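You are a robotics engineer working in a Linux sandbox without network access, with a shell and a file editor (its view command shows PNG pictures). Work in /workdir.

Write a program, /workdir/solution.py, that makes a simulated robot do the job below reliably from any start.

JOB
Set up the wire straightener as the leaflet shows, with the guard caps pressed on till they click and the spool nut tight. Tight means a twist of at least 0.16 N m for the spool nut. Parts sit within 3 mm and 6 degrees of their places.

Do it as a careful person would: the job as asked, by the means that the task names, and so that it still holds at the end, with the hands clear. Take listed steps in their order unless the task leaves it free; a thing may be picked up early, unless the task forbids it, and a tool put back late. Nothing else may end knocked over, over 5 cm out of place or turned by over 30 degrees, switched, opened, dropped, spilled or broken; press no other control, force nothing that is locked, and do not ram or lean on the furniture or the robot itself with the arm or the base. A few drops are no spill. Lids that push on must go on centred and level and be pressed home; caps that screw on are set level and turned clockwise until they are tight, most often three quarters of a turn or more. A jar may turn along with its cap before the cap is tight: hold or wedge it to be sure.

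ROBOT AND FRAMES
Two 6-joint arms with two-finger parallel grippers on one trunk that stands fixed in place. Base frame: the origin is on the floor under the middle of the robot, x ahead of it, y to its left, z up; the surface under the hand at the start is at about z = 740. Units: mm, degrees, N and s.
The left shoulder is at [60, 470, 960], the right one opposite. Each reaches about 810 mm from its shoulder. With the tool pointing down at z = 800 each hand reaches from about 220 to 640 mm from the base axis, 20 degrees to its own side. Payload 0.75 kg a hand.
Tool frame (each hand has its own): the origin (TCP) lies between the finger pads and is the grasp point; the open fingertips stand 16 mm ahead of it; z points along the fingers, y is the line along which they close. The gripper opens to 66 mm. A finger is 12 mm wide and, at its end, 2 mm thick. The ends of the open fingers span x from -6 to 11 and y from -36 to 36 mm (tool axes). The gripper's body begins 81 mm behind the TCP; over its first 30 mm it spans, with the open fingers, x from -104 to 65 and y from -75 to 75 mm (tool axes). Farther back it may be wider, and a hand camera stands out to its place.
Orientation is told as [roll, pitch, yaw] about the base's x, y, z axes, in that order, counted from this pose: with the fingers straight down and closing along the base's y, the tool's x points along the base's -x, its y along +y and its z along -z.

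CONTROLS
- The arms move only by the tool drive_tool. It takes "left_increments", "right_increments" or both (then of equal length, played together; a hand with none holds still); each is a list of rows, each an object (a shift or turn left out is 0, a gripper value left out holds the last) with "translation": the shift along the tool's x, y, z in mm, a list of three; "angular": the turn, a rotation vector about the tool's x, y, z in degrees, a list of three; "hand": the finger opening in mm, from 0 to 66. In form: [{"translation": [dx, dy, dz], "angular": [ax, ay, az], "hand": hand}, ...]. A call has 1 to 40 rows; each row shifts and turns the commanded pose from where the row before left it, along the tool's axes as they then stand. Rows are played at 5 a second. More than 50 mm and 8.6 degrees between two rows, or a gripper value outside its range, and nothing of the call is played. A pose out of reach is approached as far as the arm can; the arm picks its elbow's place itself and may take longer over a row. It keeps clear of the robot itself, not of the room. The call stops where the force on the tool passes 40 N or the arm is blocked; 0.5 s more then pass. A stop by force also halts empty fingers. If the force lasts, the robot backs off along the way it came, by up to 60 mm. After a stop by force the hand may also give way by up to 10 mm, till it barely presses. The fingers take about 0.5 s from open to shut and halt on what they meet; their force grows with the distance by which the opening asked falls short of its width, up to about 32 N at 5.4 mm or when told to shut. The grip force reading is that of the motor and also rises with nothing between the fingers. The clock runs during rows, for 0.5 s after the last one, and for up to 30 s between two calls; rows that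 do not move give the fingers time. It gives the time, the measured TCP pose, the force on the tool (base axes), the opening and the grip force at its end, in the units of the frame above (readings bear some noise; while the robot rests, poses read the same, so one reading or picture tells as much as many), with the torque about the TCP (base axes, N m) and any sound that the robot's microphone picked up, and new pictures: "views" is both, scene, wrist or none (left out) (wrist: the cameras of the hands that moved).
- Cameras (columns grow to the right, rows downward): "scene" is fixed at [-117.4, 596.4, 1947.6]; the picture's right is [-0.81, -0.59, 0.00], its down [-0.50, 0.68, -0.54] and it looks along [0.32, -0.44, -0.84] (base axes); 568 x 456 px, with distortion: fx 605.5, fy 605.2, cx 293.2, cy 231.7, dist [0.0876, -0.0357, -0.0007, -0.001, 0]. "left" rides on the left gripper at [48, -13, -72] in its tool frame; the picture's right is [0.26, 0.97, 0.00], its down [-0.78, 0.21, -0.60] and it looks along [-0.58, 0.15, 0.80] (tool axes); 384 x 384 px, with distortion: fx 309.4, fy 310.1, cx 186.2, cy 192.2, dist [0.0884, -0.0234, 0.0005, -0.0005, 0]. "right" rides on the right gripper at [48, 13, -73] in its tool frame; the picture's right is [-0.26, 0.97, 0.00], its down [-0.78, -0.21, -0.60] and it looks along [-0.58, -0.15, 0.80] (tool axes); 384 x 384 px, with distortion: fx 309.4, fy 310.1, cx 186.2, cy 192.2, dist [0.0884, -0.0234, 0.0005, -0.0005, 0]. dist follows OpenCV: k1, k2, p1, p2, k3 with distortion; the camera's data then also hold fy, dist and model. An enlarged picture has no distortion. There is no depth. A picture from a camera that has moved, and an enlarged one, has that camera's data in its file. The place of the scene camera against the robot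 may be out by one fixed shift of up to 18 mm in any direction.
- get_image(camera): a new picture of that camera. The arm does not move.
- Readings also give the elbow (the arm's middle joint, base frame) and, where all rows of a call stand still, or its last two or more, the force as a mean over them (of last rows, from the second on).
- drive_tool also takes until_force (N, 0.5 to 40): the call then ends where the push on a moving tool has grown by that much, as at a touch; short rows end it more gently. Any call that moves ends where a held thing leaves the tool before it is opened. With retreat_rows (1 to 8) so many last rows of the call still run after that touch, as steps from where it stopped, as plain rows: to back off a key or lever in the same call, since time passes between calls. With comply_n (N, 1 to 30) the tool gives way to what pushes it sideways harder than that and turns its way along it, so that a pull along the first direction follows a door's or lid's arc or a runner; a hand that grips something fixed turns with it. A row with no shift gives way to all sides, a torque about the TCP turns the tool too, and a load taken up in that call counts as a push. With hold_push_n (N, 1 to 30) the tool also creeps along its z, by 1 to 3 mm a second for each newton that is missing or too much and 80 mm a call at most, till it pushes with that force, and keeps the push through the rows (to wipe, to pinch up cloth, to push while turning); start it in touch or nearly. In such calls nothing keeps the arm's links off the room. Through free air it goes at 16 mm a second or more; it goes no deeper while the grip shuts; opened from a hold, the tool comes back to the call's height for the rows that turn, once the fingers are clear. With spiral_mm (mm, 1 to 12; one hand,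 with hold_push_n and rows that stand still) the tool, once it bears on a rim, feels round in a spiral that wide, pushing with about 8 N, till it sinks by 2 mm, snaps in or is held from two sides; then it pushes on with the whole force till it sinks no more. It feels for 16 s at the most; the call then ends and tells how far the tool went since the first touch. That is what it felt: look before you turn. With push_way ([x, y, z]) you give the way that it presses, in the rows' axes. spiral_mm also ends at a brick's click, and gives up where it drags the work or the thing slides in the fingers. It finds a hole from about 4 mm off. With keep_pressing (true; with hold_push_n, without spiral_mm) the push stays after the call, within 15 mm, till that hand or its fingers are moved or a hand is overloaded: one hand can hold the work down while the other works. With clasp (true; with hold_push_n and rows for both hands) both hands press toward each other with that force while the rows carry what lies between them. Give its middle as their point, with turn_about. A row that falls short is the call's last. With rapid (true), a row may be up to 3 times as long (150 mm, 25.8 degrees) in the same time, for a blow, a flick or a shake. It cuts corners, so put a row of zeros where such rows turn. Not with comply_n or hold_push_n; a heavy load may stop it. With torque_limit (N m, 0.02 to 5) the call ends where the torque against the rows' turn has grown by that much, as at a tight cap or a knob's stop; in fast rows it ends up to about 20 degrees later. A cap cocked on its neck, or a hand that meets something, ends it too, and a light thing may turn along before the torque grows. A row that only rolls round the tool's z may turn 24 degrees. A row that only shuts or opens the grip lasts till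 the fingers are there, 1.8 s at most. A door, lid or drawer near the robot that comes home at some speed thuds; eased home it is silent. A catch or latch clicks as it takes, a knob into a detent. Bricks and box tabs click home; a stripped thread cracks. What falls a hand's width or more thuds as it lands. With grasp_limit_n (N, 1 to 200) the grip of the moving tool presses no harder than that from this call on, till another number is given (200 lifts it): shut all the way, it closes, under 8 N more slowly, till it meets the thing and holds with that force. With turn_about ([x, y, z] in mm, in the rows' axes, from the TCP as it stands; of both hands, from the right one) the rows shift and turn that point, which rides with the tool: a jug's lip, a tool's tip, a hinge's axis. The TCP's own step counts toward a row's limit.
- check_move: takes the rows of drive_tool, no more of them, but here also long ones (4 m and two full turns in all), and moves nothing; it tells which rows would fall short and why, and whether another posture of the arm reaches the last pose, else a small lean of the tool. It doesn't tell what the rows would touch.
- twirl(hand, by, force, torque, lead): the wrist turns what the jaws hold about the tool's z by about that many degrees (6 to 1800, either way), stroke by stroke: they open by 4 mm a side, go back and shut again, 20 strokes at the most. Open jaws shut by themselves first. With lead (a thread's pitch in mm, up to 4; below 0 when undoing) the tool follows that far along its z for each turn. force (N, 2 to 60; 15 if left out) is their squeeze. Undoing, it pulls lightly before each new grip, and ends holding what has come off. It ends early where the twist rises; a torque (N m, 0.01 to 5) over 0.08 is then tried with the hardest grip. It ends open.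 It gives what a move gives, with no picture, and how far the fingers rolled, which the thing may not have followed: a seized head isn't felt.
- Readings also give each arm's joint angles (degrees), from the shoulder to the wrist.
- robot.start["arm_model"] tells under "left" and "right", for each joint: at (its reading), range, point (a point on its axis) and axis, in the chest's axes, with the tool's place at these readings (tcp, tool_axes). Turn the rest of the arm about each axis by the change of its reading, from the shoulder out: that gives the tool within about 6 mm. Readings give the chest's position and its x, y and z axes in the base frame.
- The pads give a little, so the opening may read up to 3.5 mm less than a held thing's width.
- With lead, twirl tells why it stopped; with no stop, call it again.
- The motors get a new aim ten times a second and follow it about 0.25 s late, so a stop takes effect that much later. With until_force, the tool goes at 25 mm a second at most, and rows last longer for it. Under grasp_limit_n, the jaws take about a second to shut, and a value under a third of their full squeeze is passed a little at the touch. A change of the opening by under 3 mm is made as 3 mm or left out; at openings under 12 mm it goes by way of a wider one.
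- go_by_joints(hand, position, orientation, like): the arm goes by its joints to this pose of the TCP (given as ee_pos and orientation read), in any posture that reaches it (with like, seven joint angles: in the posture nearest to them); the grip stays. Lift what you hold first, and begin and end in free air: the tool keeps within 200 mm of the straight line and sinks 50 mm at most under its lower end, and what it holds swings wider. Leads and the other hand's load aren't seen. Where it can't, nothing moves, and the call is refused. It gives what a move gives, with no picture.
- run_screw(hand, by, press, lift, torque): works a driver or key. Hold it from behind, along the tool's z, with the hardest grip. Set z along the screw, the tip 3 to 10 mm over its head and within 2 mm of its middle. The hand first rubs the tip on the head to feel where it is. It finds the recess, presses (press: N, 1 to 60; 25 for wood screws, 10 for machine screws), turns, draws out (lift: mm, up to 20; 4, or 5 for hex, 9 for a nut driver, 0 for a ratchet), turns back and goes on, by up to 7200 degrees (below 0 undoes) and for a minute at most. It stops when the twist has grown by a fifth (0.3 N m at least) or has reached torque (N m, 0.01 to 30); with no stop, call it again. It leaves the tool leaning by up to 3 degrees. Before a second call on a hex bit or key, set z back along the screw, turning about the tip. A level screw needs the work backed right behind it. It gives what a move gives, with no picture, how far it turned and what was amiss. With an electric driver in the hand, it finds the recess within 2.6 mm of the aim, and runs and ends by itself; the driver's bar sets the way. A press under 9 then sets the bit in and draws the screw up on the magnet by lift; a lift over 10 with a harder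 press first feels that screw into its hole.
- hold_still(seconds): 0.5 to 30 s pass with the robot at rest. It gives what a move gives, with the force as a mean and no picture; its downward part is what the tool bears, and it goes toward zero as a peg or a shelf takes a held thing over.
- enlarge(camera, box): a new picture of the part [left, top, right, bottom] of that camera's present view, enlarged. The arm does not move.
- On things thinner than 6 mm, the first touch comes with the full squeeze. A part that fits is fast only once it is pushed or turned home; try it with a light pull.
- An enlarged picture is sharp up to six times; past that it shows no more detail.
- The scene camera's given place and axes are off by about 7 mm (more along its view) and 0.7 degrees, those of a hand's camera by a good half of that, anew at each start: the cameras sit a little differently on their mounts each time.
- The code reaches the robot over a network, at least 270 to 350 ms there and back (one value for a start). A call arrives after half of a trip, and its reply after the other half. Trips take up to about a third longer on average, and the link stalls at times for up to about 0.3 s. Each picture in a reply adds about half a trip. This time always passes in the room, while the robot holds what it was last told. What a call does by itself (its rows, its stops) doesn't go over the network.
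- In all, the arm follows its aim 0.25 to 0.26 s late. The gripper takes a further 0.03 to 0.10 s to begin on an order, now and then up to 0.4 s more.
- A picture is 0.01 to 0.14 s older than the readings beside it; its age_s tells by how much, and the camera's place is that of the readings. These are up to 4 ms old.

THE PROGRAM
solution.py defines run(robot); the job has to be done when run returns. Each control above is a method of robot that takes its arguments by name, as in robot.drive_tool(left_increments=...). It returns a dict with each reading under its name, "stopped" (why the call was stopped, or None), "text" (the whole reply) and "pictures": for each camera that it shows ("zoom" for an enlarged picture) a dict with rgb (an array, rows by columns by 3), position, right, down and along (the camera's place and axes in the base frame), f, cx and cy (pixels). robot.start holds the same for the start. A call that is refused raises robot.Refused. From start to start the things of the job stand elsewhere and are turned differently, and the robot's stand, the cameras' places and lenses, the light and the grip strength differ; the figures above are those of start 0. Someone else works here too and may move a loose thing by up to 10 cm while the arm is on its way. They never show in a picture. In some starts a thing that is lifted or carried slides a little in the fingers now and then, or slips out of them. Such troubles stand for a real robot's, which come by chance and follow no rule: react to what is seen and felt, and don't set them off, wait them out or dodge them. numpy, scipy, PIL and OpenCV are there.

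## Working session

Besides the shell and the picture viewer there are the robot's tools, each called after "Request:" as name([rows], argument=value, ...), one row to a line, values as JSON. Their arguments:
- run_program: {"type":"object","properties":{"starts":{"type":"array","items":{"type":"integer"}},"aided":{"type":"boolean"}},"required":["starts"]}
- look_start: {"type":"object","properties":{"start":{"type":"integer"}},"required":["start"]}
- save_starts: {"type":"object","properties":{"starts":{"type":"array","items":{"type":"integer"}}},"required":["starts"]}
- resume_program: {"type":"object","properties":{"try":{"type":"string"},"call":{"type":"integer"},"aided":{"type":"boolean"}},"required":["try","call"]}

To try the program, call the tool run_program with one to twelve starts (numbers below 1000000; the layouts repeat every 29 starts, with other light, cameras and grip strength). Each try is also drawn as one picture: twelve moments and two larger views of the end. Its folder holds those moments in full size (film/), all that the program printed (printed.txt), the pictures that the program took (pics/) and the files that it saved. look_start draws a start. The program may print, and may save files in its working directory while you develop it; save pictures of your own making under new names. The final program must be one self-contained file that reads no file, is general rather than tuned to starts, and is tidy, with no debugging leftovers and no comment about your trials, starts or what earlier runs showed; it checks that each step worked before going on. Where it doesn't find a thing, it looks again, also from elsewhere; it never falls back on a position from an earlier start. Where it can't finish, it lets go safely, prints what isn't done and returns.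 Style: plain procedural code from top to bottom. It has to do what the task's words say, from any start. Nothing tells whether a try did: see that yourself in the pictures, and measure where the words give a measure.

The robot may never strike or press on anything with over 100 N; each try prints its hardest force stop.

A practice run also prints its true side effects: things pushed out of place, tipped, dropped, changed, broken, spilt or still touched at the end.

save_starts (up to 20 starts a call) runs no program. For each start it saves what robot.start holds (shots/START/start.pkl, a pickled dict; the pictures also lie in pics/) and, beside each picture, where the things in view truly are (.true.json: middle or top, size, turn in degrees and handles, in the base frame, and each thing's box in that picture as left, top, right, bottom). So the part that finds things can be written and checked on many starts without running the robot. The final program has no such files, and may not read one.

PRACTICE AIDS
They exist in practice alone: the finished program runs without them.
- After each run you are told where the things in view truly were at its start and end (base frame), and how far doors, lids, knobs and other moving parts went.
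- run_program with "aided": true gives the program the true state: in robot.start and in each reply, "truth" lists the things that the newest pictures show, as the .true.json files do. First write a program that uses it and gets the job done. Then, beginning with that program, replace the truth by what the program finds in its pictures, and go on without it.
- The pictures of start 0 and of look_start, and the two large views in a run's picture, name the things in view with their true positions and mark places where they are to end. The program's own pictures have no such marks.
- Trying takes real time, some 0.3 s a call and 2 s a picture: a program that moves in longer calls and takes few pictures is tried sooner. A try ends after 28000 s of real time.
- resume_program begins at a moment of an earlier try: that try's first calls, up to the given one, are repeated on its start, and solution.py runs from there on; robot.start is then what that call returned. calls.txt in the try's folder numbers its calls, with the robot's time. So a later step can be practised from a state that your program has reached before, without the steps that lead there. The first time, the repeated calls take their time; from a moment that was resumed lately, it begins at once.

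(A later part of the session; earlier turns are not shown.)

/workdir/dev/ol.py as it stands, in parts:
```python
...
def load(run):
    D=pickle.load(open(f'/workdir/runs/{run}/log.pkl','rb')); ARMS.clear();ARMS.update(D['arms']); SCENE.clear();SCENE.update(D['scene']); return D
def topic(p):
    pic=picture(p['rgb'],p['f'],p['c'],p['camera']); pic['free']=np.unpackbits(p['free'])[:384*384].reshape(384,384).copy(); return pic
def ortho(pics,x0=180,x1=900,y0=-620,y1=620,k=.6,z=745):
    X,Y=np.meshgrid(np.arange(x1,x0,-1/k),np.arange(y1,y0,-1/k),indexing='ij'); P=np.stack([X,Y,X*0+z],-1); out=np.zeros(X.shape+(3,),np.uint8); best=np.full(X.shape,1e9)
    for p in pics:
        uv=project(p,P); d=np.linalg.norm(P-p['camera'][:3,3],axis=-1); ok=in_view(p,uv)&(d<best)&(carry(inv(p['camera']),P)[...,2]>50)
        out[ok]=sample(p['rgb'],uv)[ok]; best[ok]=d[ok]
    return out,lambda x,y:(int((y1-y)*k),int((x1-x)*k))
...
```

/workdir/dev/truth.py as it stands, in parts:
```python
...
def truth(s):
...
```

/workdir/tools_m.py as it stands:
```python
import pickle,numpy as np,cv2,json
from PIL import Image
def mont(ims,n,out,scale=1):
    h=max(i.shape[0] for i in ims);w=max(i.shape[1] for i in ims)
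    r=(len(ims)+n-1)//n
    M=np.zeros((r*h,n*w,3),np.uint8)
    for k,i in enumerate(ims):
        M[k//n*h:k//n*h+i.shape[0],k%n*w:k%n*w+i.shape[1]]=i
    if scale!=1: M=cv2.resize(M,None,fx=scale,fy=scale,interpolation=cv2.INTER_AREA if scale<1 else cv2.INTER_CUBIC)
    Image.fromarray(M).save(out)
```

```bash
cd /workdir; cat src/e_calib.py src/f_survey.py src/y_dev.py
```

```text
# ---------------------------------------------------------------- calibration

def wake(robot):
    """Sets up what is known before anything has been looked at."""
    SCENE.clear()
    SCENE.update(robot=robot, screens=[], boards=[], fixtures=[], parts=[], base=None)
    for hand, side in (("left", 1), ("right", -1)):
        shoulder = np.add(robot.start["chest position"], robot.start["arm_model"][hand]["point"][1])
        ARMS[hand] = {"hand": hand, "side": side, "shoulder": np.round(shoulder), "offset": np.zeros(6), "bend": np.eye(4), "sag": np.zeros(6)}
    take_readings(robot.start)
    for hand, arm in ARMS.items():
        shot = robot.start["pictures"][hand]
        axes = Rotation.from_matrix(np.array([shot["right"], shot["down"], shot["along"]]).T).as_matrix()
        arm.update(mount=inv(arm["read"]) @ frame(axes, shot["position"]), f=shot["f"], c=np.array([shot["cx"], shot["cy"]]))
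        lose_command(arm)
        regain_command(arm)


def aim(arm, target, yaw, pitch, distance):
    """The tool's pose from which the camera sees the target just ahead of the fingertips, pitch off the vertical."""
    ray = unit(np.array([-0.36, 0.1 * arm["side"], 0.93]))
    pose = hand_pose(yaw, pitch - 21 * DEG)
    return frame(pose[:3, :3], target - carry(pose, arm["mount"][:3, 3] + ray * distance))


def outward(arm, point):
    return heading(point - arm["shoulder"])


def park(arm):
    return travel(arm, shift(300, 400 * arm["side"], 950) @ hand_pose(0, 0))


def find_mount(arm):
    """Finds where the camera sits on the hand from the outlines of the fingers."""
    views = []
    for opening in (14, 40, 66):
        set_fingers(arm, opening, 3)
        pic = snap(arm, fingers=False)
        pic["camera"] = arm["mount"]
        views.append((pic, finger_model(arm["width"])))
    fits = [fit(views, seek(*view, np.eye(4), 36, scales=(0.86, 0.93, 1, 1.07, 1.14)), [4, 4, 6, 0.005, 0.005, 0.005], 9, np.eye(4))
            for view in views]
    best = max(fits, key=lambda found: found["score"])
    trace("mount", arm["hand"], np.round(gap(np.eye(4), best["pose"]), 3), [round(f["score"], 2) for f in fits])
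    if best["score"] > 0.6:
        arm["mount"] = inv(best["pose"]) @ arm["mount"]
    return best["score"] > 0.6


def calibrate(sightings):
    """Finds the joint offsets of both arms, and the base's pose, that best explain the sightings of the base."""
    scale = np.tile(np.r_[np.full(6, 2 * DEG), np.full(3, 1.0), np.full(3, 0.3 * DEG)], 2)
    first = SCENE["base"]

    def misfit(x):
        for arm, part in zip(ARMS.values(), (x[:24] * scale).reshape(2, 12)):
            arm.update(offset=part[:6], bend=nudge(np.eye(4), part[6:]))
        SCENE["base"] = flat_pose(first[0, 3] + x[24], first[1, 3] + x[25], PLATE, heading(first[:, 0]) + x[26] * DEG)
        return np.concatenate([white @ gap(tool_pose(arm, q) @ seen, SCENE["base"]) for arm, q, seen, white in sightings] + [x[:24]])

    left = misfit(least_squares(misfit, np.zeros(27), loss="soft_l1", f_scale=2, max_nfev=30).x)
    trace("calibrate", np.round(np.sqrt((left[:-24].reshape(-1, 6) ** 2).mean(1)), 1), [np.round(a["offset"] / DEG, 1) for a in ARMS.values()])


def sighting(arm, found):
    """What one fit of the base tells: the joint readings, its pose in the tool's frame, and the weights of its errors."""
    seen = inv(tool_pose(arm)) @ found["pose"]
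    rot = seen[:3, :3].T
    lever = np.block([[rot, rot @ np.cross(seen[:3, 3], np.eye(3))], [np.zeros((3, 3)), rot]])
    blur = lever @ np.diag([0.4] * 3 + [0.12 * DEG] * 3) ** 2 @ lever.T + 4 * inv(found["info"] + 1e-4 * np.eye(6))
    return arm, arm["q"], seen, inv(np.linalg.cholesky(blur))


def log_colours(pic, blur):
    """Brightness, redness and yellowness, as logarithms."""
    r, g, b = np.moveaxis(np.log(cv2.GaussianBlur(pic["rgb"], (0, 0), blur) + 6), -1, 0)
    return g, r - g, g - b


def spot_base(pic):
    """Fits the base to the largest green patch in a picture. Gives the fit and the patch's middle."""
    _, red, yellow = log_colours(pic, 1.5)
    green = np.uint8((red < -0.22) & (yellow > -0.05) & (pic["free"] > 0))
    rows, cols = np.nonzero(cv2.morphologyEx(green, cv2.MORPH_OPEN, np.ones((5, 5), np.uint8)))
    pts = ground(pic, np.c_[cols, rows], PLATE)
    pts = pts[(pts[:, 0] < 800) & (np.abs(pts[:, 1]) < 350)]
    if len(pts) < 500:
        return None, None
    pts = pts[np.linalg.norm(pts - np.median(pts, 0), axis=1) < 260]
    (x, y), size, angle = cv2.minAreaRect(np.float32(pts[:, :2]))
    yaw = angle * DEG + (size[1] > size[0]) * np.pi / 2
    spare = max(0, 320 - max(size)) / 2
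    guesses = [flat_pose(x, y, PLATE, yaw + flip) @ shift(along, 0, 0) for flip in (0, np.pi) for along in ({-spare, 0, spare} if spare > 12 else {0})]
    fits = [fit([(pic, base_edges)], seek(pic, base_edges, guess, 24, (-4, -2, 0, 2, 4), (0.94, 1, 1.06)), [20, 20, 20, 0.1, 0.1, 0.1], 9)
            for guess in guesses]
    trace("spot", round(x), round(y), np.round(size), [round(f["score"], 2) for f in fits])
    return max(fits, key=lambda found: found["score"]), np.array([x, y, PLATE])


def find_base(arm):
    """Searches the middle of the table for the base. Gives its fit, or None."""
    for x, y in ((450, 0), (350, 0), (560, 0), (450, 130), (450, -130)):
        target = np.array([x, y, PLATE])
        for _ in range(2):
            travel(arm, tool_pose(arm, within_reach(arm, aim(arm, target, outward(arm, target), 30 * DEG, 350))), 66)
            found, target = spot_base(snap(arm))
            if found is None:
                break
            if found["score"] > 0.65 and found["count"] > 200:
                return found
    return None


def see_base(arm, pic, loose):
    """Fits the base near where it is believed to be; loose allows for an arm that is not calibrated yet."""
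    views = [(pic, base_edges)]
    if not loose:
        found = fit(views, SCENE["base"], [3, 3, 1.5, 0.006, 0.006, 0.02], 5)
        if found["score"] > 0.7:
            return found
    return fit(views, seek(pic, base_edges, SCENE["base"], 45, (-4, -2, 0, 2, 4), (0.93, 1, 1.07)), [20, 20, 20, 0.1, 0.1, 0.1], 9)


def learn_arms():
    """Calibrates both hands' cameras and arms on the base. Tells whether that worked."""
    sightings = []
    for arm in ARMS.values():
        park(arm)
    for arm in ARMS.values():
        for x, y in ((470, 380), (420, 250), (480, 450)):
            travel(arm, shift(x, y * arm["side"], 880) @ hand_pose(0, -10 * DEG))
            if find_mount(arm):
                break
        found = find_base(arm)
        if found is None:
            return False
        if SCENE["base"] is None:
            SCENE["base"] = found["pose"]
        sightings.append(sighting(arm, found))
        calibrate(sightings)
        ends = sorted((carry(SCENE["base"], (x, 0, 0)) for x in (-70, 70)), key=lambda p: np.linalg.norm(p - arm["shoulder"]))
        for end, swing, pitch, distance in ((0, -65, 25, 210), (0, 0, 5, 230), (0, 65, 25, 210), (1, 25, 50, 200), (1, -25, 40, 260), (0, 0, 55, 190)):
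            pose = aim(arm, ends[end], outward(arm, ends[end]) + swing * DEG, pitch * DEG, distance)
            pose[2, 3] = max(pose[2, 3], CRUISE)
            travel(arm, tool_pose(arm, within_reach(arm, pose)))
            found = see_base(arm, snap(arm), True)
            trace("view", round(found["score"], 2), round(found["count"]))
            if found["score"] > 0.65 and found["count"] > 100:
                sightings.append(sighting(arm, found))
                calibrate(sightings)
        park(arm)
        if sum(other is arm for other, *_ in sightings) < 3:
            return False
    return True


# ---------------------------------------------------------------- finding things
# An obstacle is an upright block with rounded corners: x, y, yaw, half length, half width, rounding, top.

MAP_CORNER, MAP_STEP, MAP_SHAPE = np.array([150.0, -640.0]), 2.0, (640, 400)
LEANS = {"brass roller": (30, 90), "nylon roller": (30, 90), "cap": (30, 90, 150), "ring": (22,), "spool": (14, 90), "nut": (20, 50, 160)}


def block(pose, x, y, hx, hy, rounding, top):
    return (*carry(pose, (x, y, 0))[:2], heading(pose[:, 0]), hx, hy, rounding, top)


def level_gap(pts, blocks):
    """How far points are from each block's outline, seen from above; below zero inside."""
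    x, y, yaw, hx, hy, rounding, _ = np.array(blocks, np.float32).T
    dx, dy = np.float32(pts[..., :1]) - x, np.float32(pts[..., 1:2]) - y
    a, b = np.abs(dx * np.cos(yaw) + dy * np.sin(yaw)) - hx, np.abs(dy * np.cos(yaw) - dx * np.sin(yaw)) - hy
    return np.hypot(np.maximum(a, 0), np.maximum(b, 0)) + np.minimum(np.maximum(a, b), 0) - rounding


def part_block(part):
    pose = part["pose"]
    pts = carry(pose, part_points(part["kind"]))
    if part["kind"] in LATHES and abs(pose[2, 2]) > 0.8:
        return block(pose, 0, 0, 0, 0, np.linalg.norm(pts[:, :2] - pose[:2, 3], axis=1).max(), pts[:, 2].max())
    (x, y), size, angle = cv2.minAreaRect(np.float32(pts[:, :2]))
    return x, y, angle * DEG, size[0] / 2, size[1] / 2, 0, pts[:, 2].max()


def floors():
    """The level tops that a part may lie on."""
    return ([block(board, 0, 0, 120, 120, 0, BOARD) for board in SCENE["boards"]] + [block(SCENE["base"], 0, 0, 160, 45, 0, PLATE)])


def obstacles(without=None):
    base = SCENE["base"]
    out = floors() + SCENE["fixtures"] + [part_block(part) for part in SCENE["parts"] if part is not without]
    for x, y, wide, shoulder, _, tip in PEGS:
        out += [block(base, x, y, 0, 0, wide, PLATE + shoulder), block(base, x, y, 0, 0, 5, PLATE + tip)]
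    return out


def floor_under(point):
    tops = floors()
    return max([TABLE] + [top[6] for top, outside in zip(tops, level_gap(point, tops)) if outside < 0])


def top_view(pics):
    """The colours of the table from above, cell by cell from the nearest picture, and the cells' places."""
    cols, rows = np.meshgrid(np.arange(MAP_SHAPE[1]), np.arange(MAP_SHAPE[0]))
    cells = np.dstack([MAP_CORNER[0] + cols * MAP_STEP, MAP_CORNER[1] + rows * MAP_STEP, np.full(MAP_SHAPE, BOARD)])
    colours, nearest = np.zeros(cells.shape, np.float32), np.full(MAP_SHAPE, np.inf)
    for pic in pics:
        seen = carry(inv(pic["camera"]), cells)
        uv, far = pixels(pic, seen), np.linalg.norm(seen, axis=2)
        use = in_view(pic, uv) & (seen[..., 2] > 50) & (far < nearest)
        layers = np.dstack(log_colours(pic, 1))
        wood = (pic["free"] > 0) & (layers[..., 2] > 0.2) & (layers[..., 2] < 0.6)
        layers[..., 0] -= np.median(layers[..., 0][wood]) if wood.any() else 5
        colours[use], nearest[use] = sample(layers, uv)[use], far[use]
    return cells, colours, np.isfinite(nearest)


def find_board(cells, felt, known, side):
    """The pose of the square of felt on one side of the table, or None."""
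    vote = np.float32(np.where(felt, 1, -1) * known)
    middle = (MAP_SHAPE[1] / 2, MAP_SHAPE[0] / 2)
    best, most = None, 0.45 * 114 ** 2
    for angle in np.arange(-44, 45, 1.0):
        warp = cv2.getRotationMatrix2D(middle, angle, 1) + [(0, 0, 120), (0, 0, 0)]
        turned = cv2.warpAffine(vote * (cells[..., 1] * side > 0), warp, (MAP_SHAPE[1] + 240, MAP_SHAPE[0]))
        score = 2 * cv2.boxFilter(turned, -1, (114, 114), normalize=False) - cv2.boxFilter(turned, -1, (124, 124), normalize=False)
        _, peak, _, spot = cv2.minMaxLoc(score)
        if peak > most:
            cell = cv2.invertAffineTransform(warp) @ (spot[0] - 0.5, spot[1] - 0.5, 1)
            best, most = flat_pose(*(MAP_CORNER + cell * MAP_STEP), BOARD, angle * DEG), peak
    return best


def map_table(pics):
    """Finds the boards with their rack and rails, the leaflet, and the bare table. Tells whether both boards were seen."""
    cells, colours, known = top_view(pics)
    bright, red, yellow = np.moveaxis(colours, -1, 0)
    grey = known & (np.abs(red) < 0.13) & (np.abs(yellow - 0.05) < 0.13)
    boards = [find_board(cells, grey & (bright < -0.12), known, side) for side in (1, -1)]
    if any(board is None for board in boards):
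        return False
    SCENE["boards"] = boards
    fixtures = [block(boards[0], -75, -52.5, 17, 60, 0, 763), (400, boards[1][1, 3] - 500, 0, 900, 200, 0, 2000)]
    fixtures += [block(boards[1], 80, y, 41, 6, 0, 761) for y in (-42, 42)]
    front = min(board[0, 3] for board in boards)
    paper = grey & (bright > -0.6) & (level_gap(cells, floors()).min(2) > 15) & (cells[..., 0] > front) & (np.abs(cells[..., 1]) < 420)
    _, labels, stats, _ = cv2.connectedComponentsWithStats(cv2.morphologyEx(np.uint8(paper), cv2.MORPH_OPEN, np.ones((4, 4), np.uint8)))
    leaflet = cells[np.isin(labels, 1 + np.flatnonzero(stats[1:, 4] > 900))]
    for y in np.unique(leaflet[:, 1] // 40) * 40 + 20:
        foot = leaflet[np.abs(leaflet[:, 1] - y) <= 20, 0].min()
        fixtures += [(foot + 200 + back, y, 0, 200, 20, 0, top) for back, top in ((0, 860), (30, 1015))]
    wood = known & (yellow > 0.17) & (yellow - 1.2 * red < 0.35) & (red > 0.02) & (cells[..., 0] > front - 200)
    room = cv2.distanceTransform(cv2.medianBlur(np.uint8(wood), 7), cv2.DIST_L2, 5) * MAP_STEP
    SCENE.update(fixtures=fixtures, spots=cells[::8, ::8][room[::8, ::8] > 36] - (0, 0, BOARD - TABLE))
    return True


def tinted(pic, kind, blur=1.0):
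    """The pixels that have the colour of this kind of part."""
    bright, red, yellow = log_colours(pic, blur)
    if kind in ("nylon roller", "cap", "spool"):
        tone = bright - yellow if kind == "nylon roller" else bright + np.maximum(red, 0)
        small = np.uint8(cv2.resize(np.where(pic["free"] > 0, tone, np.median(tone[pic["free"] > 0])), (48, 48), interpolation=cv2.INTER_AREA) * 40)
        tone = tone - cv2.resize(cv2.medianBlur(small, 31 if kind == "spool" else 15), tone.shape[::-1]) / 40
        mask = (tone > 0.28) & (yellow < 0.2) if kind == "nylon roller" else (tone < -0.6) & (yellow < 0.35) & (yellow > -0.2) & (red > -0.2)
        mask |= (kind == "spool") & (yellow - 1.2 * red > 0.38)
    elif kind == "guard":
        mask = (red > 0.4) & (red < 0.8) & (yellow > 0.45) & (yellow - 1.2 * red < 0.38)
    else:
        mask = yellow < -0.25 if kind == "guide" else red > 0.8 if kind == "ring" else yellow - 1.2 * red > 0.38
    return np.uint8(mask & (pic["free"] > 0))


def blobs(pic, kind):
    """The places where a picture shows a patch with the colour and about the size of this kind of part."""
    mask = cv2.morphologyEx(tinted(pic, kind), cv2.MORPH_OPEN, np.ones((3, 3), np.uint8))
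    join = 21 if kind == "guard" else 5
    count, labels = cv2.connectedComponents(cv2.morphologyEx(mask, cv2.MORPH_CLOSE, np.ones((join, join), np.uint8)))
    width = SIZES[kind][3]
    height = {"guide": 780, "guard": 765, "spool": 770}.get(kind, 757)
    found = []
    for label in range(1, count):
        uv = np.argwhere(labels == label)[:, ::-1]
        place = ground(pic, uv.mean(0), height)
        scale = carry(inv(pic["camera"]), place)[2] / pic["f"]
        short, long = np.sort(cv2.minAreaRect(np.float32(uv))[1]) * scale
        area = len(uv) * scale ** 2 / width ** 2
        shaped = area > 1 and short < 100 if kind == "guard" else 0.3 < area < 3 and short > 0.4 * width and long < 2.6 * width
        whole = in_view(pic, np.vstack([uv + step for step in ((3, 0), (-3, 0), (0, 3), (0, -3))])).all()
        if shaped and 150 < place[0] < 900 and abs(place[1]) < 640:
            found.append({"place": place, "whole": whole, "spread": ground(pic, uv, height)})
    return found


def resting(kind, rot, place):
    """The pose of a part that is turned so and lies on whatever is under the place."""
    return frame(rot[:3, :3], (place[0], place[1], floor_under(place) - carry(rot, part_points(kind))[:, 2].min()))


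def guesses(kind, blob):
    """The poses in which the part may be lying where a blob was seen."""
    place = blob["place"]
    if kind == "guard":
        (x, y), size, angle = cv2.minAreaRect(np.float32(blob["spread"][:, :2]))
        pose = flat_pose(x, y, 764, angle * DEG + (size[1] > size[0]) * np.pi / 2)
        return [pose @ shift(along * max(0, 168 - max(size)) / 2, 0, dz) for along in (-1, 0, 1) for dz in (0, -16)]
    if kind == "guide":
        flat = [resting(kind, spin(2, yaw) @ spin(1, np.pi / 2) @ shift(0, 0, -16), place) @ shift(0, 0, -16) for yaw in np.arange(12) * 30 * DEG]
        return [flat_pose(place[0], place[1], 761, yaw) for yaw in np.arange(9) * 20 * DEG] + flat
    rots = [np.eye(4)] + [spin(0, np.pi)] * (kind not in EITHER_WAY_UP)
    for lean in LEANS[kind]:
        yaws = np.arange(0, 180 if kind in EITHER_WAY_UP else 360, 22.5) if lean == 90 else np.arange(0, 360, 45 if lean > 20 else 72)
        rots += [spin(2, yaw * DEG) @ spin(1, lean * DEG) for yaw in yaws]
    return [resting(kind, rot, place) for rot in rots]


def overlap(pic, mask, kind, pose):
    """How well a part's outline at this pose agrees with the patch of its colour, from 0 to 1."""
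    shape = np.zeros_like(mask)
    cv2.fillConvexPoly(shape, cv2.convexHull(np.int32(project(pic, carry(pose, part_points(kind)[:30 if kind == "guide" else None])))), 1)
    shape &= pic["free"]
    near = cv2.dilate(shape, np.ones((25, 25), np.uint8))
    return (shape & mask).sum() / max((shape | (mask & near)).sum(), 1)


def read_part(kind, pics, poses):
    """The best fit of a part to pictures of it, starting from each of these poses."""
    model, pic = part_model(kind), pics[0]
    masks = [tinted(shot, kind, 2) for shot in pics]
    reach = 10 * pic["f"] / np.linalg.norm(poses[0][:3, 3] - pic["camera"][:3, 3])
    fits = [fit([(shot, model) for shot in pics], seek(pic, model, pose, reach), [6, 6, 6, 0.2, 0.2, 0.2], 12) for pose in poses]
    for found in fits:
        found["overlap"] = np.mean([overlap(shot, mask, kind, found["pose"]) for shot, mask in zip(pics, masks)])
        found["worth"] = found["score"] + 0.4 * found["overlap"]
    return max(fits, key=lambda found: found["worth"])


# ---- DEV
import pickle, time, traceback, os
LOG = []
_tf = open("trace.txt", "w") if __name__ != "sol" else __import__("sys").stdout
def trace(*a):
    print("[%d %.0f]" % (len(LOG), _clock[0]), *a, file=_tf, flush=True)
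_clock = [0]
_call = call
TRUTH = {}
def call(control, **options):
    reply = _call(control, **options)
    _clock[0] = reply.get("clock", _clock[0])
    if "truth" in reply: TRUTH["now"] = reply["truth"]
    LOG.append((control, options, {k: v for k, v in reply.items() if k != "pictures"},
                {h: {k: np.copy(a[k]) for k in ("q", "sag", "sense", "offset", "bend", "command") if k in a} for h, a in ARMS.items()}))
    if reply.get("stopped"): trace("STOPPED", control, reply["stopped"][:160])
    return reply
_snap = snap
PICS = []
def snap(arm, *a, **k):
    pic = _snap(arm, *a, **k)
    pic["id"] = len(PICS)
    PICS.append({"call": len(LOG), "hand": arm["hand"], "rgb": np.uint8(pic["rgb"]), "f": pic["f"], "c": pic["c"], "camera": pic["camera"], "tool": tool_pose(arm),
                 "width": arm["width"], "base": SCENE["base"], "fits": [], "truth": TRUTH.get("now"), "pic": pic})
    return pic
_fit = fit
def fit(views, *a, **k):
    r = _fit(views, *a, **k)
    for pic, model in views:
        if "id" in pic:
            seen = inv(pic["camera"]) @ r["pose"]
            keep, uv, _ = view_edges(pic, seen, model(inv(seen)[:3, 3]))
            PICS[pic["id"]]["fits"].append((r["score"], r["pose"], np.float32(uv[keep])))
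    return r
_run = run
def run(robot):
    np.set_printoptions(precision=2, suppress=True, linewidth=200)
    t = time.time()
    try:
        _run(robot)
    except Exception:
        traceback.print_exc(file=_tf); print(traceback.format_exc()[-300:])
    finally:
        for p in PICS: p["free"] = np.packbits(p.pop("pic")["free"])
        pickle.dump({"log": LOG, "pics": PICS, "arms": ARMS, "scene": {k: v for k, v in SCENE.items() if k != "robot"}}, open("log.pkl", "wb"))
        trace("real", round(time.time() - t))
```

```bash
cd /workdir; cat tmp/m2.py; cat dev/ol.py dev/truth.py; ls runs tmp dev
```

```text
def run(robot):
    wake(robot)
    ok = learn_arms()
    arm = ARMS["right"]
    for p in ((400, -300, 830), (570, -250, 830)):
        g = shift(*p) @ hand_pose(.4, .2)
        travel(arm, shift(0, 0, 30) @ g); straight(arm, g)
        for n in (1, 1, 1, 1, 1, 1, 0, 0, 0, 4, 4, 4, 4):
            set_fingers(arm, None, n) if n else call("hold_still", seconds=.5)
            trace("zero", n, (g - tool_pose(arm))[:3, 3], arm["force"])
    park(arm)
    for k in range(2):
        B = SCENE["base"]
        opts = [(np.linalg.norm((carry(B, p) - a["shoulder"])[:2]), h, p) for h, a in ARMS.items() for p in ((*SPINDLE, 14), (*POSTS[1], 20))]
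        _, h, p = min(opts); arm = ARMS[h]; P = carry(B, p)
        way = B[:3, 1] * np.sign(-B[1, 1]) if k == 0 else B[:3, 0] * np.sign(p[0])
        yaw = heading(way) + np.pi / 2
        if np.cos(yaw - outward(arm, P)) < 0: yaw += np.pi
        g = shift(*P) @ hand_pose(yaw, 0); g = shift(0, 0, 4) @ g
        trace("grip", h, p, P, way)
        travel(arm, shift(0, 0, 60) @ g, 36); straight(arm, shift(0, 0, 20) @ g); straight(arm, g); settle(arm, g, (1.5, 2))
        set_fingers(arm, 0, 3)
        for i in range(1, 8 if k == 0 else 4):
            r = straight(arm, shift(*(way * 18 * i)) @ g, pace=6, free=False)
            trace("drag", (tool_pose(arm) - g)[:3, 3], arm["force"], arm["width"], r[h + "_finger_force"])
            if r["stopped"]: break
        straight(arm, tool_pose(arm), free=False)
        set_fingers(arm, 36, 2); straight(arm, shift(0, 0, 70) @ tool_pose(arm))
        f = find_base(arm); SCENE["base"] = f["pose"]; trace("base", f["pose"][:3, 3], heading(f["pose"][:, 0]) / DEG)
        park(arm)
import sys;sys.path[:0]=['/workdir/dev','/workdir']
from sol import *
import sol
from tools_m import mont
from truth import truth
np.set_printoptions(precision=2, suppress=True, linewidth=200)
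def load(run):
    D=pickle.load(open(f'/workdir/runs/{run}/log.pkl','rb')); ARMS.clear();ARMS.update(D['arms']); SCENE.clear();SCENE.update(D['scene']); return D
def topic(p):
    pic=picture(p['rgb'],p['f'],p['c'],p['camera']); pic['free']=np.unpackbits(p['free'])[:384*384].reshape(384,384).copy(); return pic
def ortho(pics,x0=180,x1=900,y0=-620,y1=620,k=.6,z=745):
    X,Y=np.meshgrid(np.arange(x1,x0,-1/k),np.arange(y1,y0,-1/k),indexing='ij'); P=np.stack([X,Y,X*0+z],-1); out=np.zeros(X.shape+(3,),np.uint8); best=np.full(X.shape,1e9)
    for p in pics:
        uv=project(p,P); d=np.linalg.norm(P-p['camera'][:3,3],axis=-1); ok=in_view(p,uv)&(d<best)&(carry(inv(p['camera']),P)[...,2]>50)
        out[ok]=sample(p['rgb'],uv)[ok]; best[ok]=d[ok]
    return out,lambda x,y:(int((y1-y)*k),int((x1-x)*k))
def show(p,s=1,which=None,gam=.8,label=''):
    im=cv2.resize(np.uint8((p['rgb']/255)**gam*255),None,fx=s,fy=s,interpolation=cv2.INTER_CUBIC)
    if p['fits']:
        sc,_,uv=max(p['fits'],key=lambda f:f[0]) if which is None else p['fits'][which]; label+=' %.2f'%sc
        for u in uv: cv2.circle(im,tuple(np.int32((u*s+(s-1)/2)*16)),12,(255,0,255),-1,cv2.LINE_AA,4)
    cv2.putText(im,f"c{p['call']} {p['hand'][0]}{label}",(3,13),0,.45,(0,255,0),1); return im
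import json,glob,pickle,numpy as np
def truth(s):
    out={}
    for k in (s,s+29,s+58):
      for f in glob.glob(f'/workdir/shots/{k}/**/*.true.json',recursive=True):
        d=json.load(open(f)); d=d if isinstance(d,list) else d.get('things',d)
        for x in d:
            c=x.get('centre') or x.get('middle') or x.get('top')
            if k==s or not any(n==x['name'] and np.linalg.norm(np.subtract(cc,c))<12 for n,cc in out): out[(x['name'],tuple(np.round(c)))]=x
    return list(out.values())
dev:
cal_arm.py
cal_base.py
cal_fing.py
cal_parts.py
kin.py
off.py
ol.py
plot.py
sol.py
truth.py
v0.py
x0.py

runs:
002_start1
004_start3
005_start21
006_start28
007_start1
007_start17
007_start23
007_start25
007_start26
007_start8
008_start1
008_start21
008_start8
009_start0
009_start11
009_start17
009_start25
009_start3
009_start8
010_start19
010_start25

tmp:
a.png
b.png
basefits.pkl
c.png
lay.py
m0.png
m1.py
m12.png
m2.py
p.py
partfits.pkl
```

View /workdir/start0/pics/000_scene.png

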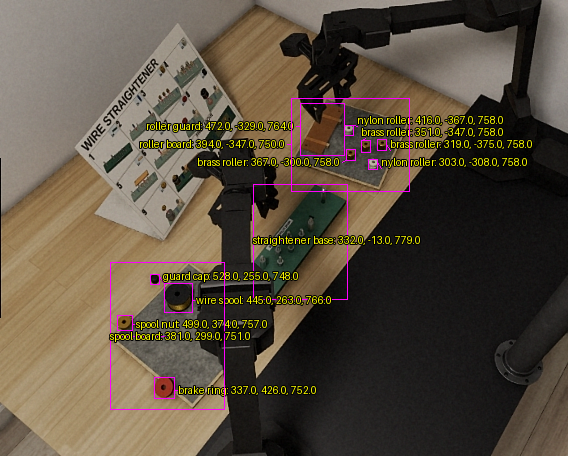

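```bash
cd /workdir; cat tools_m.py; cat tmp/m1.py; cat > tmp/p.py <<'E'
from ol import *
ims=[]
for s in (8,17,3,0):
    D=load(f'009_start{s}'); pics=[topic(p) for p in D['pics'][-10:]]
    o,f=ortho(pics); ims.append(o)
cv2.imwrite('tmp/a.png',np.vstack([np.hstack(ims[:2]),np.hstack(ims[2:])])[...,::-1])
for x in truth(0): print(x)
E
./py tmp/p.py | cut -c1-260
```

```text
import pickle,numpy as np,cv2,json
from PIL import Image
def mont(ims,n,out,scale=1):
    h=max(i.shape[0] for i in ims);w=max(i.shape[1] for i in ims)
    r=(len(ims)+n-1)//n
    M=np.zeros((r*h,n*w,3),np.uint8)
    for k,i in enumerate(ims):
        M[k//n*h:k//n*h+i.shape[0],k%n*w:k%n*w+i.shape[1]]=i
    if scale!=1: M=cv2.resize(M,None,fx=scale,fy=scale,interpolation=cv2.INTER_AREA if scale<1 else cv2.INTER_CUBIC)
    Image.fromarray(M).save(out)
def run(robot):
    wake(robot)
    ok = learn_arms()
    trace("ok", ok, SCENE["base"][:3, 3], heading(SCENE["base"][:, 0]) / DEG)
    for arm in ARMS.values():
        for x, y, z, t in ((330, 330, 1000, -15), (330, 180, 1000, -15), (470, 180, 1000, -15), (470, 330, 1000, -15), (400, 0, 1000, 0)):
            travel(arm, tool_pose(arm, within_reach(arm, shift(x, y * arm["side"], z) @ hand_pose(0, t * DEG))))
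            snap(arm)
        for p in ((400, 300, 830), (560, 250, 830)):
            g = shift(p[0], p[1] * arm["side"], p[2]) @ hand_pose(-.4 * arm["side"], .2)
            travel(arm, shift(0, 0, 30) @ g); trace("trav", gap(tool_pose(arm), shift(0, 0, 30) @ g)[:3])
            for dz in (15, 8, 4, 2, 1, 0, 0, 0):
                straight(arm, shift(0, 0, dz) @ g); trace("  ", dz, (shift(0, 0, dz) @ g - tool_pose(arm))[:3, 3])
        park(arm)
{'name': 'straightener base', 'centre': [332.0, -13.0, 779.0], 'size': [320.0, 90.0, 78.0], 'yaw': 93.0, 'tilt': 0, 'foot_top_z': [740.0, 817.0], 'box': [-19, -13, 215, 98]}
{'name': 'brake ring', 'centre': [337.0, 426.0, 752.0], 'size': [40.0, 40.0, 10.0], 'yaw': 108.0, 'tilt': 24, 'foot_top_z': [738.0, 767.0]}
{'name': 'wire spool', 'centre': [445.0, 263.0, 766.0], 'size': [54.0, 54.0, 34.0], 'yaw': -169.0, 'tilt': 0, 'foot_top_z': [749.0, 783.0], 'box': [239, 164, 283, 218]}
{'name': 'brass roller', 'centre': [367.0, -300.0, 758.0], 'size': [22.0, 22.0, 18.0], 'yaw': -170.0, 'tilt': 0, 'foot_top_z': [749.0, 767.0]}
{'name': 'nylon roller', 'centre': [303.0, -308.0, 758.0], 'size': [22.0, 22.0, 18.0], 'yaw': -138.0, 'tilt': 0, 'foot_top_z': [749.0, 767.0]}
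{'name': 'brass roller', 'centre': [351.0, -347.0, 758.0], 'size': [22.0, 22.0, 18.0], 'yaw': -76.0, 'tilt': 0, 'foot_top_z': [749.0, 767.0]}
{'name': 'nylon roller', 'centre': [416.0, -367.0, 758.0], 'size': [22.0, 22.0, 18.0], 'yaw': 15.0, 'tilt': 0, 'foot_top_z': [749.0, 767.0]}
{'name': 'brass roller', 'centre': [319.0, -375.0, 758.0], 'size': [22.0, 22.0, 18.0], 'yaw': -148.0, 'tilt': 0, 'foot_top_z': [749.0, 767.0]}
{'name': 'roller guard', 'centre': [472.0, -329.0, 764.0], 'size': [168.0, 56.0, 6.0], 'yaw': -77.0, 'tilt': 0, 'foot_top_z': [761.0, 767.0]}
{'name': 'wire guide', 'centre': [305.0, 282.0, 773.0], 'size': [8.0, 18.0, 44.0], 'yaw': -92.0, 'tilt': 0, 'foot_top_z': [751.0, 795.0], 'box': [336, 59, 371, 90]}
{'name': 'wire guide', 'centre': [303.0, 217.0, 773.0], 'size': [8.0, 18.0, 44.0], 'yaw': -92.0, 'tilt': 0, 'foot_top_z': [751.0, 795.0], 'box': [274, 36, 302, 67]}
{'name': 'spool nut', 'centre': [499.0, 374.0, 757.0], 'size': [29.0, 29.0, 16.0], 'yaw': -167.0, 'tilt': 0, 'foot_top_z': [749.0, 765.0]}
{'name': 'guard cap', 'centre': [528.0, 255.0, 748.0], 'size': [18.0, 18.0, 16.0], 'yaw': 25.0, 'tilt': 0, 'foot_top_z': [740.0, 756.0], 'box': [224, 224, 238, 241]}
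{'name': 'guard cap', 'centre': [278.0, 188.0, 757.0], 'size': [18.0, 18.0, 16.0], 'yaw': -75.0, 'tilt': 0, 'foot_top_z': [749.0, 765.0], 'box': [250, -8, 276, 19]}
{'name': 'spool board', 'centre': [381.0, 299.0, 751.0], 'size': [240.0, 240.0, 23.0], 'yaw': -92.0, 'tilt': 0, 'foot_top_z': [740.0, 763.0], 'box': [179, -13, 391, 228]}
{'name': 'roller board', 'centre': [394.0, -347.0, 750.0], 'size': [240.0, 240.0, 21.0], 'yaw': -77.0, 'tilt': 0, 'foot_top_z': [740.0, 761.0]}
```

View /workdir/tmp/a.png

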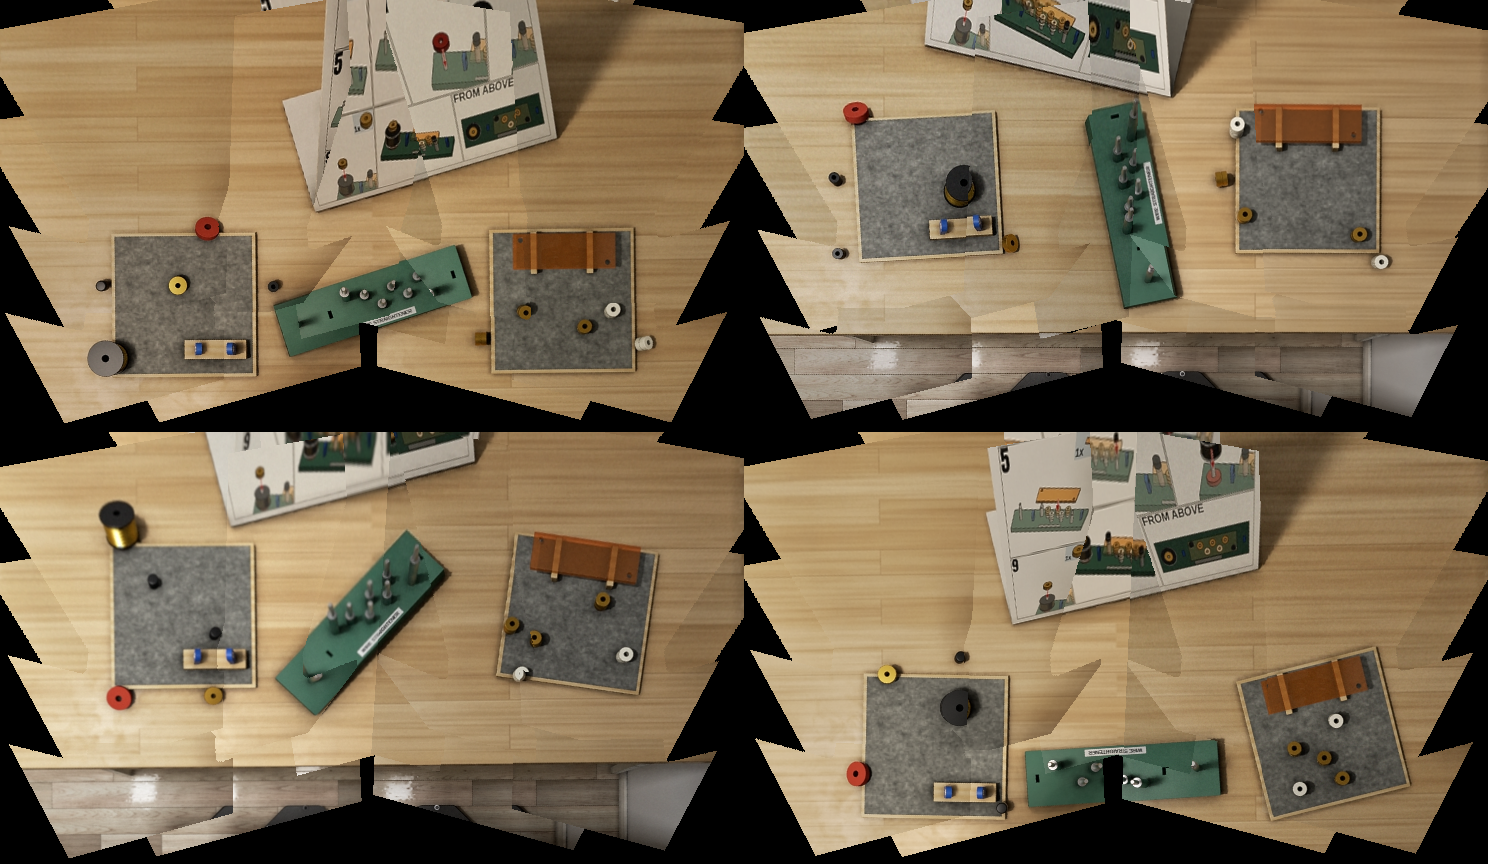

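```bash
cd /workdir; cat > tmp/p.py <<'E'
from ol import *
for s in range(29):
    T=truth(s); 
    b=[x for x in T if 'base' in x['name']]
    odd=[f"{x['name'].split()[-1][:4] if 'brass' not in x['name'] and 'nylon' not in x['name'] else x['name'][:4]}{x['tilt']}@{int(x['centre'][0])},{int(x['centre'][1])},{int(x['centre'][2])}" for x in T if x.get('tilt',0)>3]
    print(s,len(T),[int(v) for v in b[0]['centre'][:2]],int(b[0]['yaw']),' '.join(odd))
E
./py tmp/p.py; python - <<'E'
import pickle
d=pickle.load(open('/workdir/shots/0/start.pkl','rb'))
print(d['arm_model']['left']); print(d['text'][:1500])
E
```

```text
0 16 [332, -13] 93 ring24@337,426,752
1 16 [453, -59] 134 bras90@421,-231,750 nut8@502,393,749
2 16 [325, -7] -102 ring27@360,424,753 spoo13@516,422,763 nylo90@442,-470,750
3 16 [575, 15] -44 ring16@460,416,750 spoo14@731,408,763 nut8@463,263,749
4 16 [562, -17] -53 nut47@690,442,751
5 16 [490, -28] 148 ring24@587,375,753 bras27@452,-187,753
6 16 [504, 0] -112 spoo13@600,447,762 bras90@689,-460,750 nut54@685,438,752
7 16 [501, 3] -85 ring24@612,206,752
8 16 [398, -4] -73 ring23@520,271,752 bras90@333,-182,750 nylo31@322,-452,753 cap180@425,162,748
9 16 [458, -40] -3 bras90@449,-231,750
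10 16 [361, 8] -88 nut52@266,282,752
11 16 [402, -59] -102 ring23@528,135,752 cap180@293,205,748
12 16 [403, -43] 69 ring17@454,394,751 bras90@374,-519,750
13 16 [495, 7] -87 
14 16 [422, -7] -109 
15 16 [404, -53] -99 nylo90@302,-257,750
16 16 [466, -47] -83 ring22@372,377,752 nylo30@472,-502,753
17 16 [550, -26] 11 ring22@709,429,752 bras90@597,-176,750 nut47@492,178,751 cap180@477,459,748 cap180@601,464,748
18 16 [411, -105] -150 nut47@480,123,751
19 16 [463, -83] -13 nylo90@352,-413,750
20 15 [486, -12] -78 ring28@489,431,754 spoo14@367,420,763 nylo31@364,-297,753
21 16 [364, -1] -85 
22 16 [365, 1] -82 cap180@303,454,748
23 16 [492, -56] -42 spoo13@616,242,763 nylo90@523,-229,750 bras90@482,-510,750 nut47@377,399,751
24 16 [388, 11] -73 nylo90@328,-191,750 bras90@521,-236,750
25 16 [477, 35] -169 ring17@444,442,751 nylo90@349,-352,750 cap88@403,181,749
26 16 [364, -7] 94 ring16@513,444,750 bras90@385,-180,750 nylo90@303,-386,750 nylo90@458,-458,750
27 16 [477, 20] -164 cap180@503,461,748
28 16 [437, -64] -94 ring26@507,134,753
{'at': [52.1, 17.49, 0.0, 79.43, 0.12, 84.07, 51.88], 'range': [[-175.0, 175.0], [-104.0, 70.0], [0.0, 0.0], [2.0, 178.0], [-175.0, 175.0], [-105.0, 126.0], [-175.0, 175.0]], 'point': [[60.0, 470.0, -48.0], [60.0, 470.0, 0.0], [60.0, 470.0, 0.0], [150.3, 354.0, 268.2], [272.2, 197.4, 244.1], [333.2, 119.0, 232.1], [331.9, 120.3, 127.4]], 'axis': [[0.0, 0.0, -1.0], [0.7891, 0.6142, 0.0], [0.0, 0.0, 0.0], [0.7891, 0.6142, 0.0], [-0.6098, 0.7834, 0.1205], [0.789, 0.6144, -0.0021], [0.0123, -0.0123, 0.9999]], 'slides': [False, False, False, False, False, False, False], 'tcp': [330.8, 121.5, 32.4], 'tool_axes': [[-0.9999, 0.0028, 0.0115], [0.0029, 0.9999, 0.0122], [-0.0115, 0.0123, -0.9999]]}
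clock: 0.0
left_ee_pos: [330.9, 121.7, 992.4]
left_orientation: [0.7, 0.7, -0.2]
left_wrist_force: [-0.2, -0.3, -0.1]
left_ft_torque: [0.01, 0.02, 0.01]
left_gripper_width: 66.0
left_finger_force: 0.1
left_joint angles: [52.1, 17.5, 0.0, 79.4, 0.1, 84.1, 51.9]
left_elbow: [150.0, 354.0, 1228.1]
right_ee_pos: [372.8, -186.8, 1021.2]
right_orientation: [-0.6, 0.6, 0.2]
right_wrist_force: [-0.9, -0.6, 0.9]
right_ft_torque: [-0.01, 0.05, -0.02]
right_gripper_width: 66.0
right_finger_force: 0.1
right_joint angles: [42.1, 13.0, 0.0, 80.4, 0.0, 87.5, 41.9]
right_elbow: [152.8, -386.0, 1239.0]
chest position: [0.0, 0.1, 960.0]
chest axes: [[1.0, 0.0, 0.0], [0.0, 1.0, 0.0], [0.0, 0.0, 1.0]]
```

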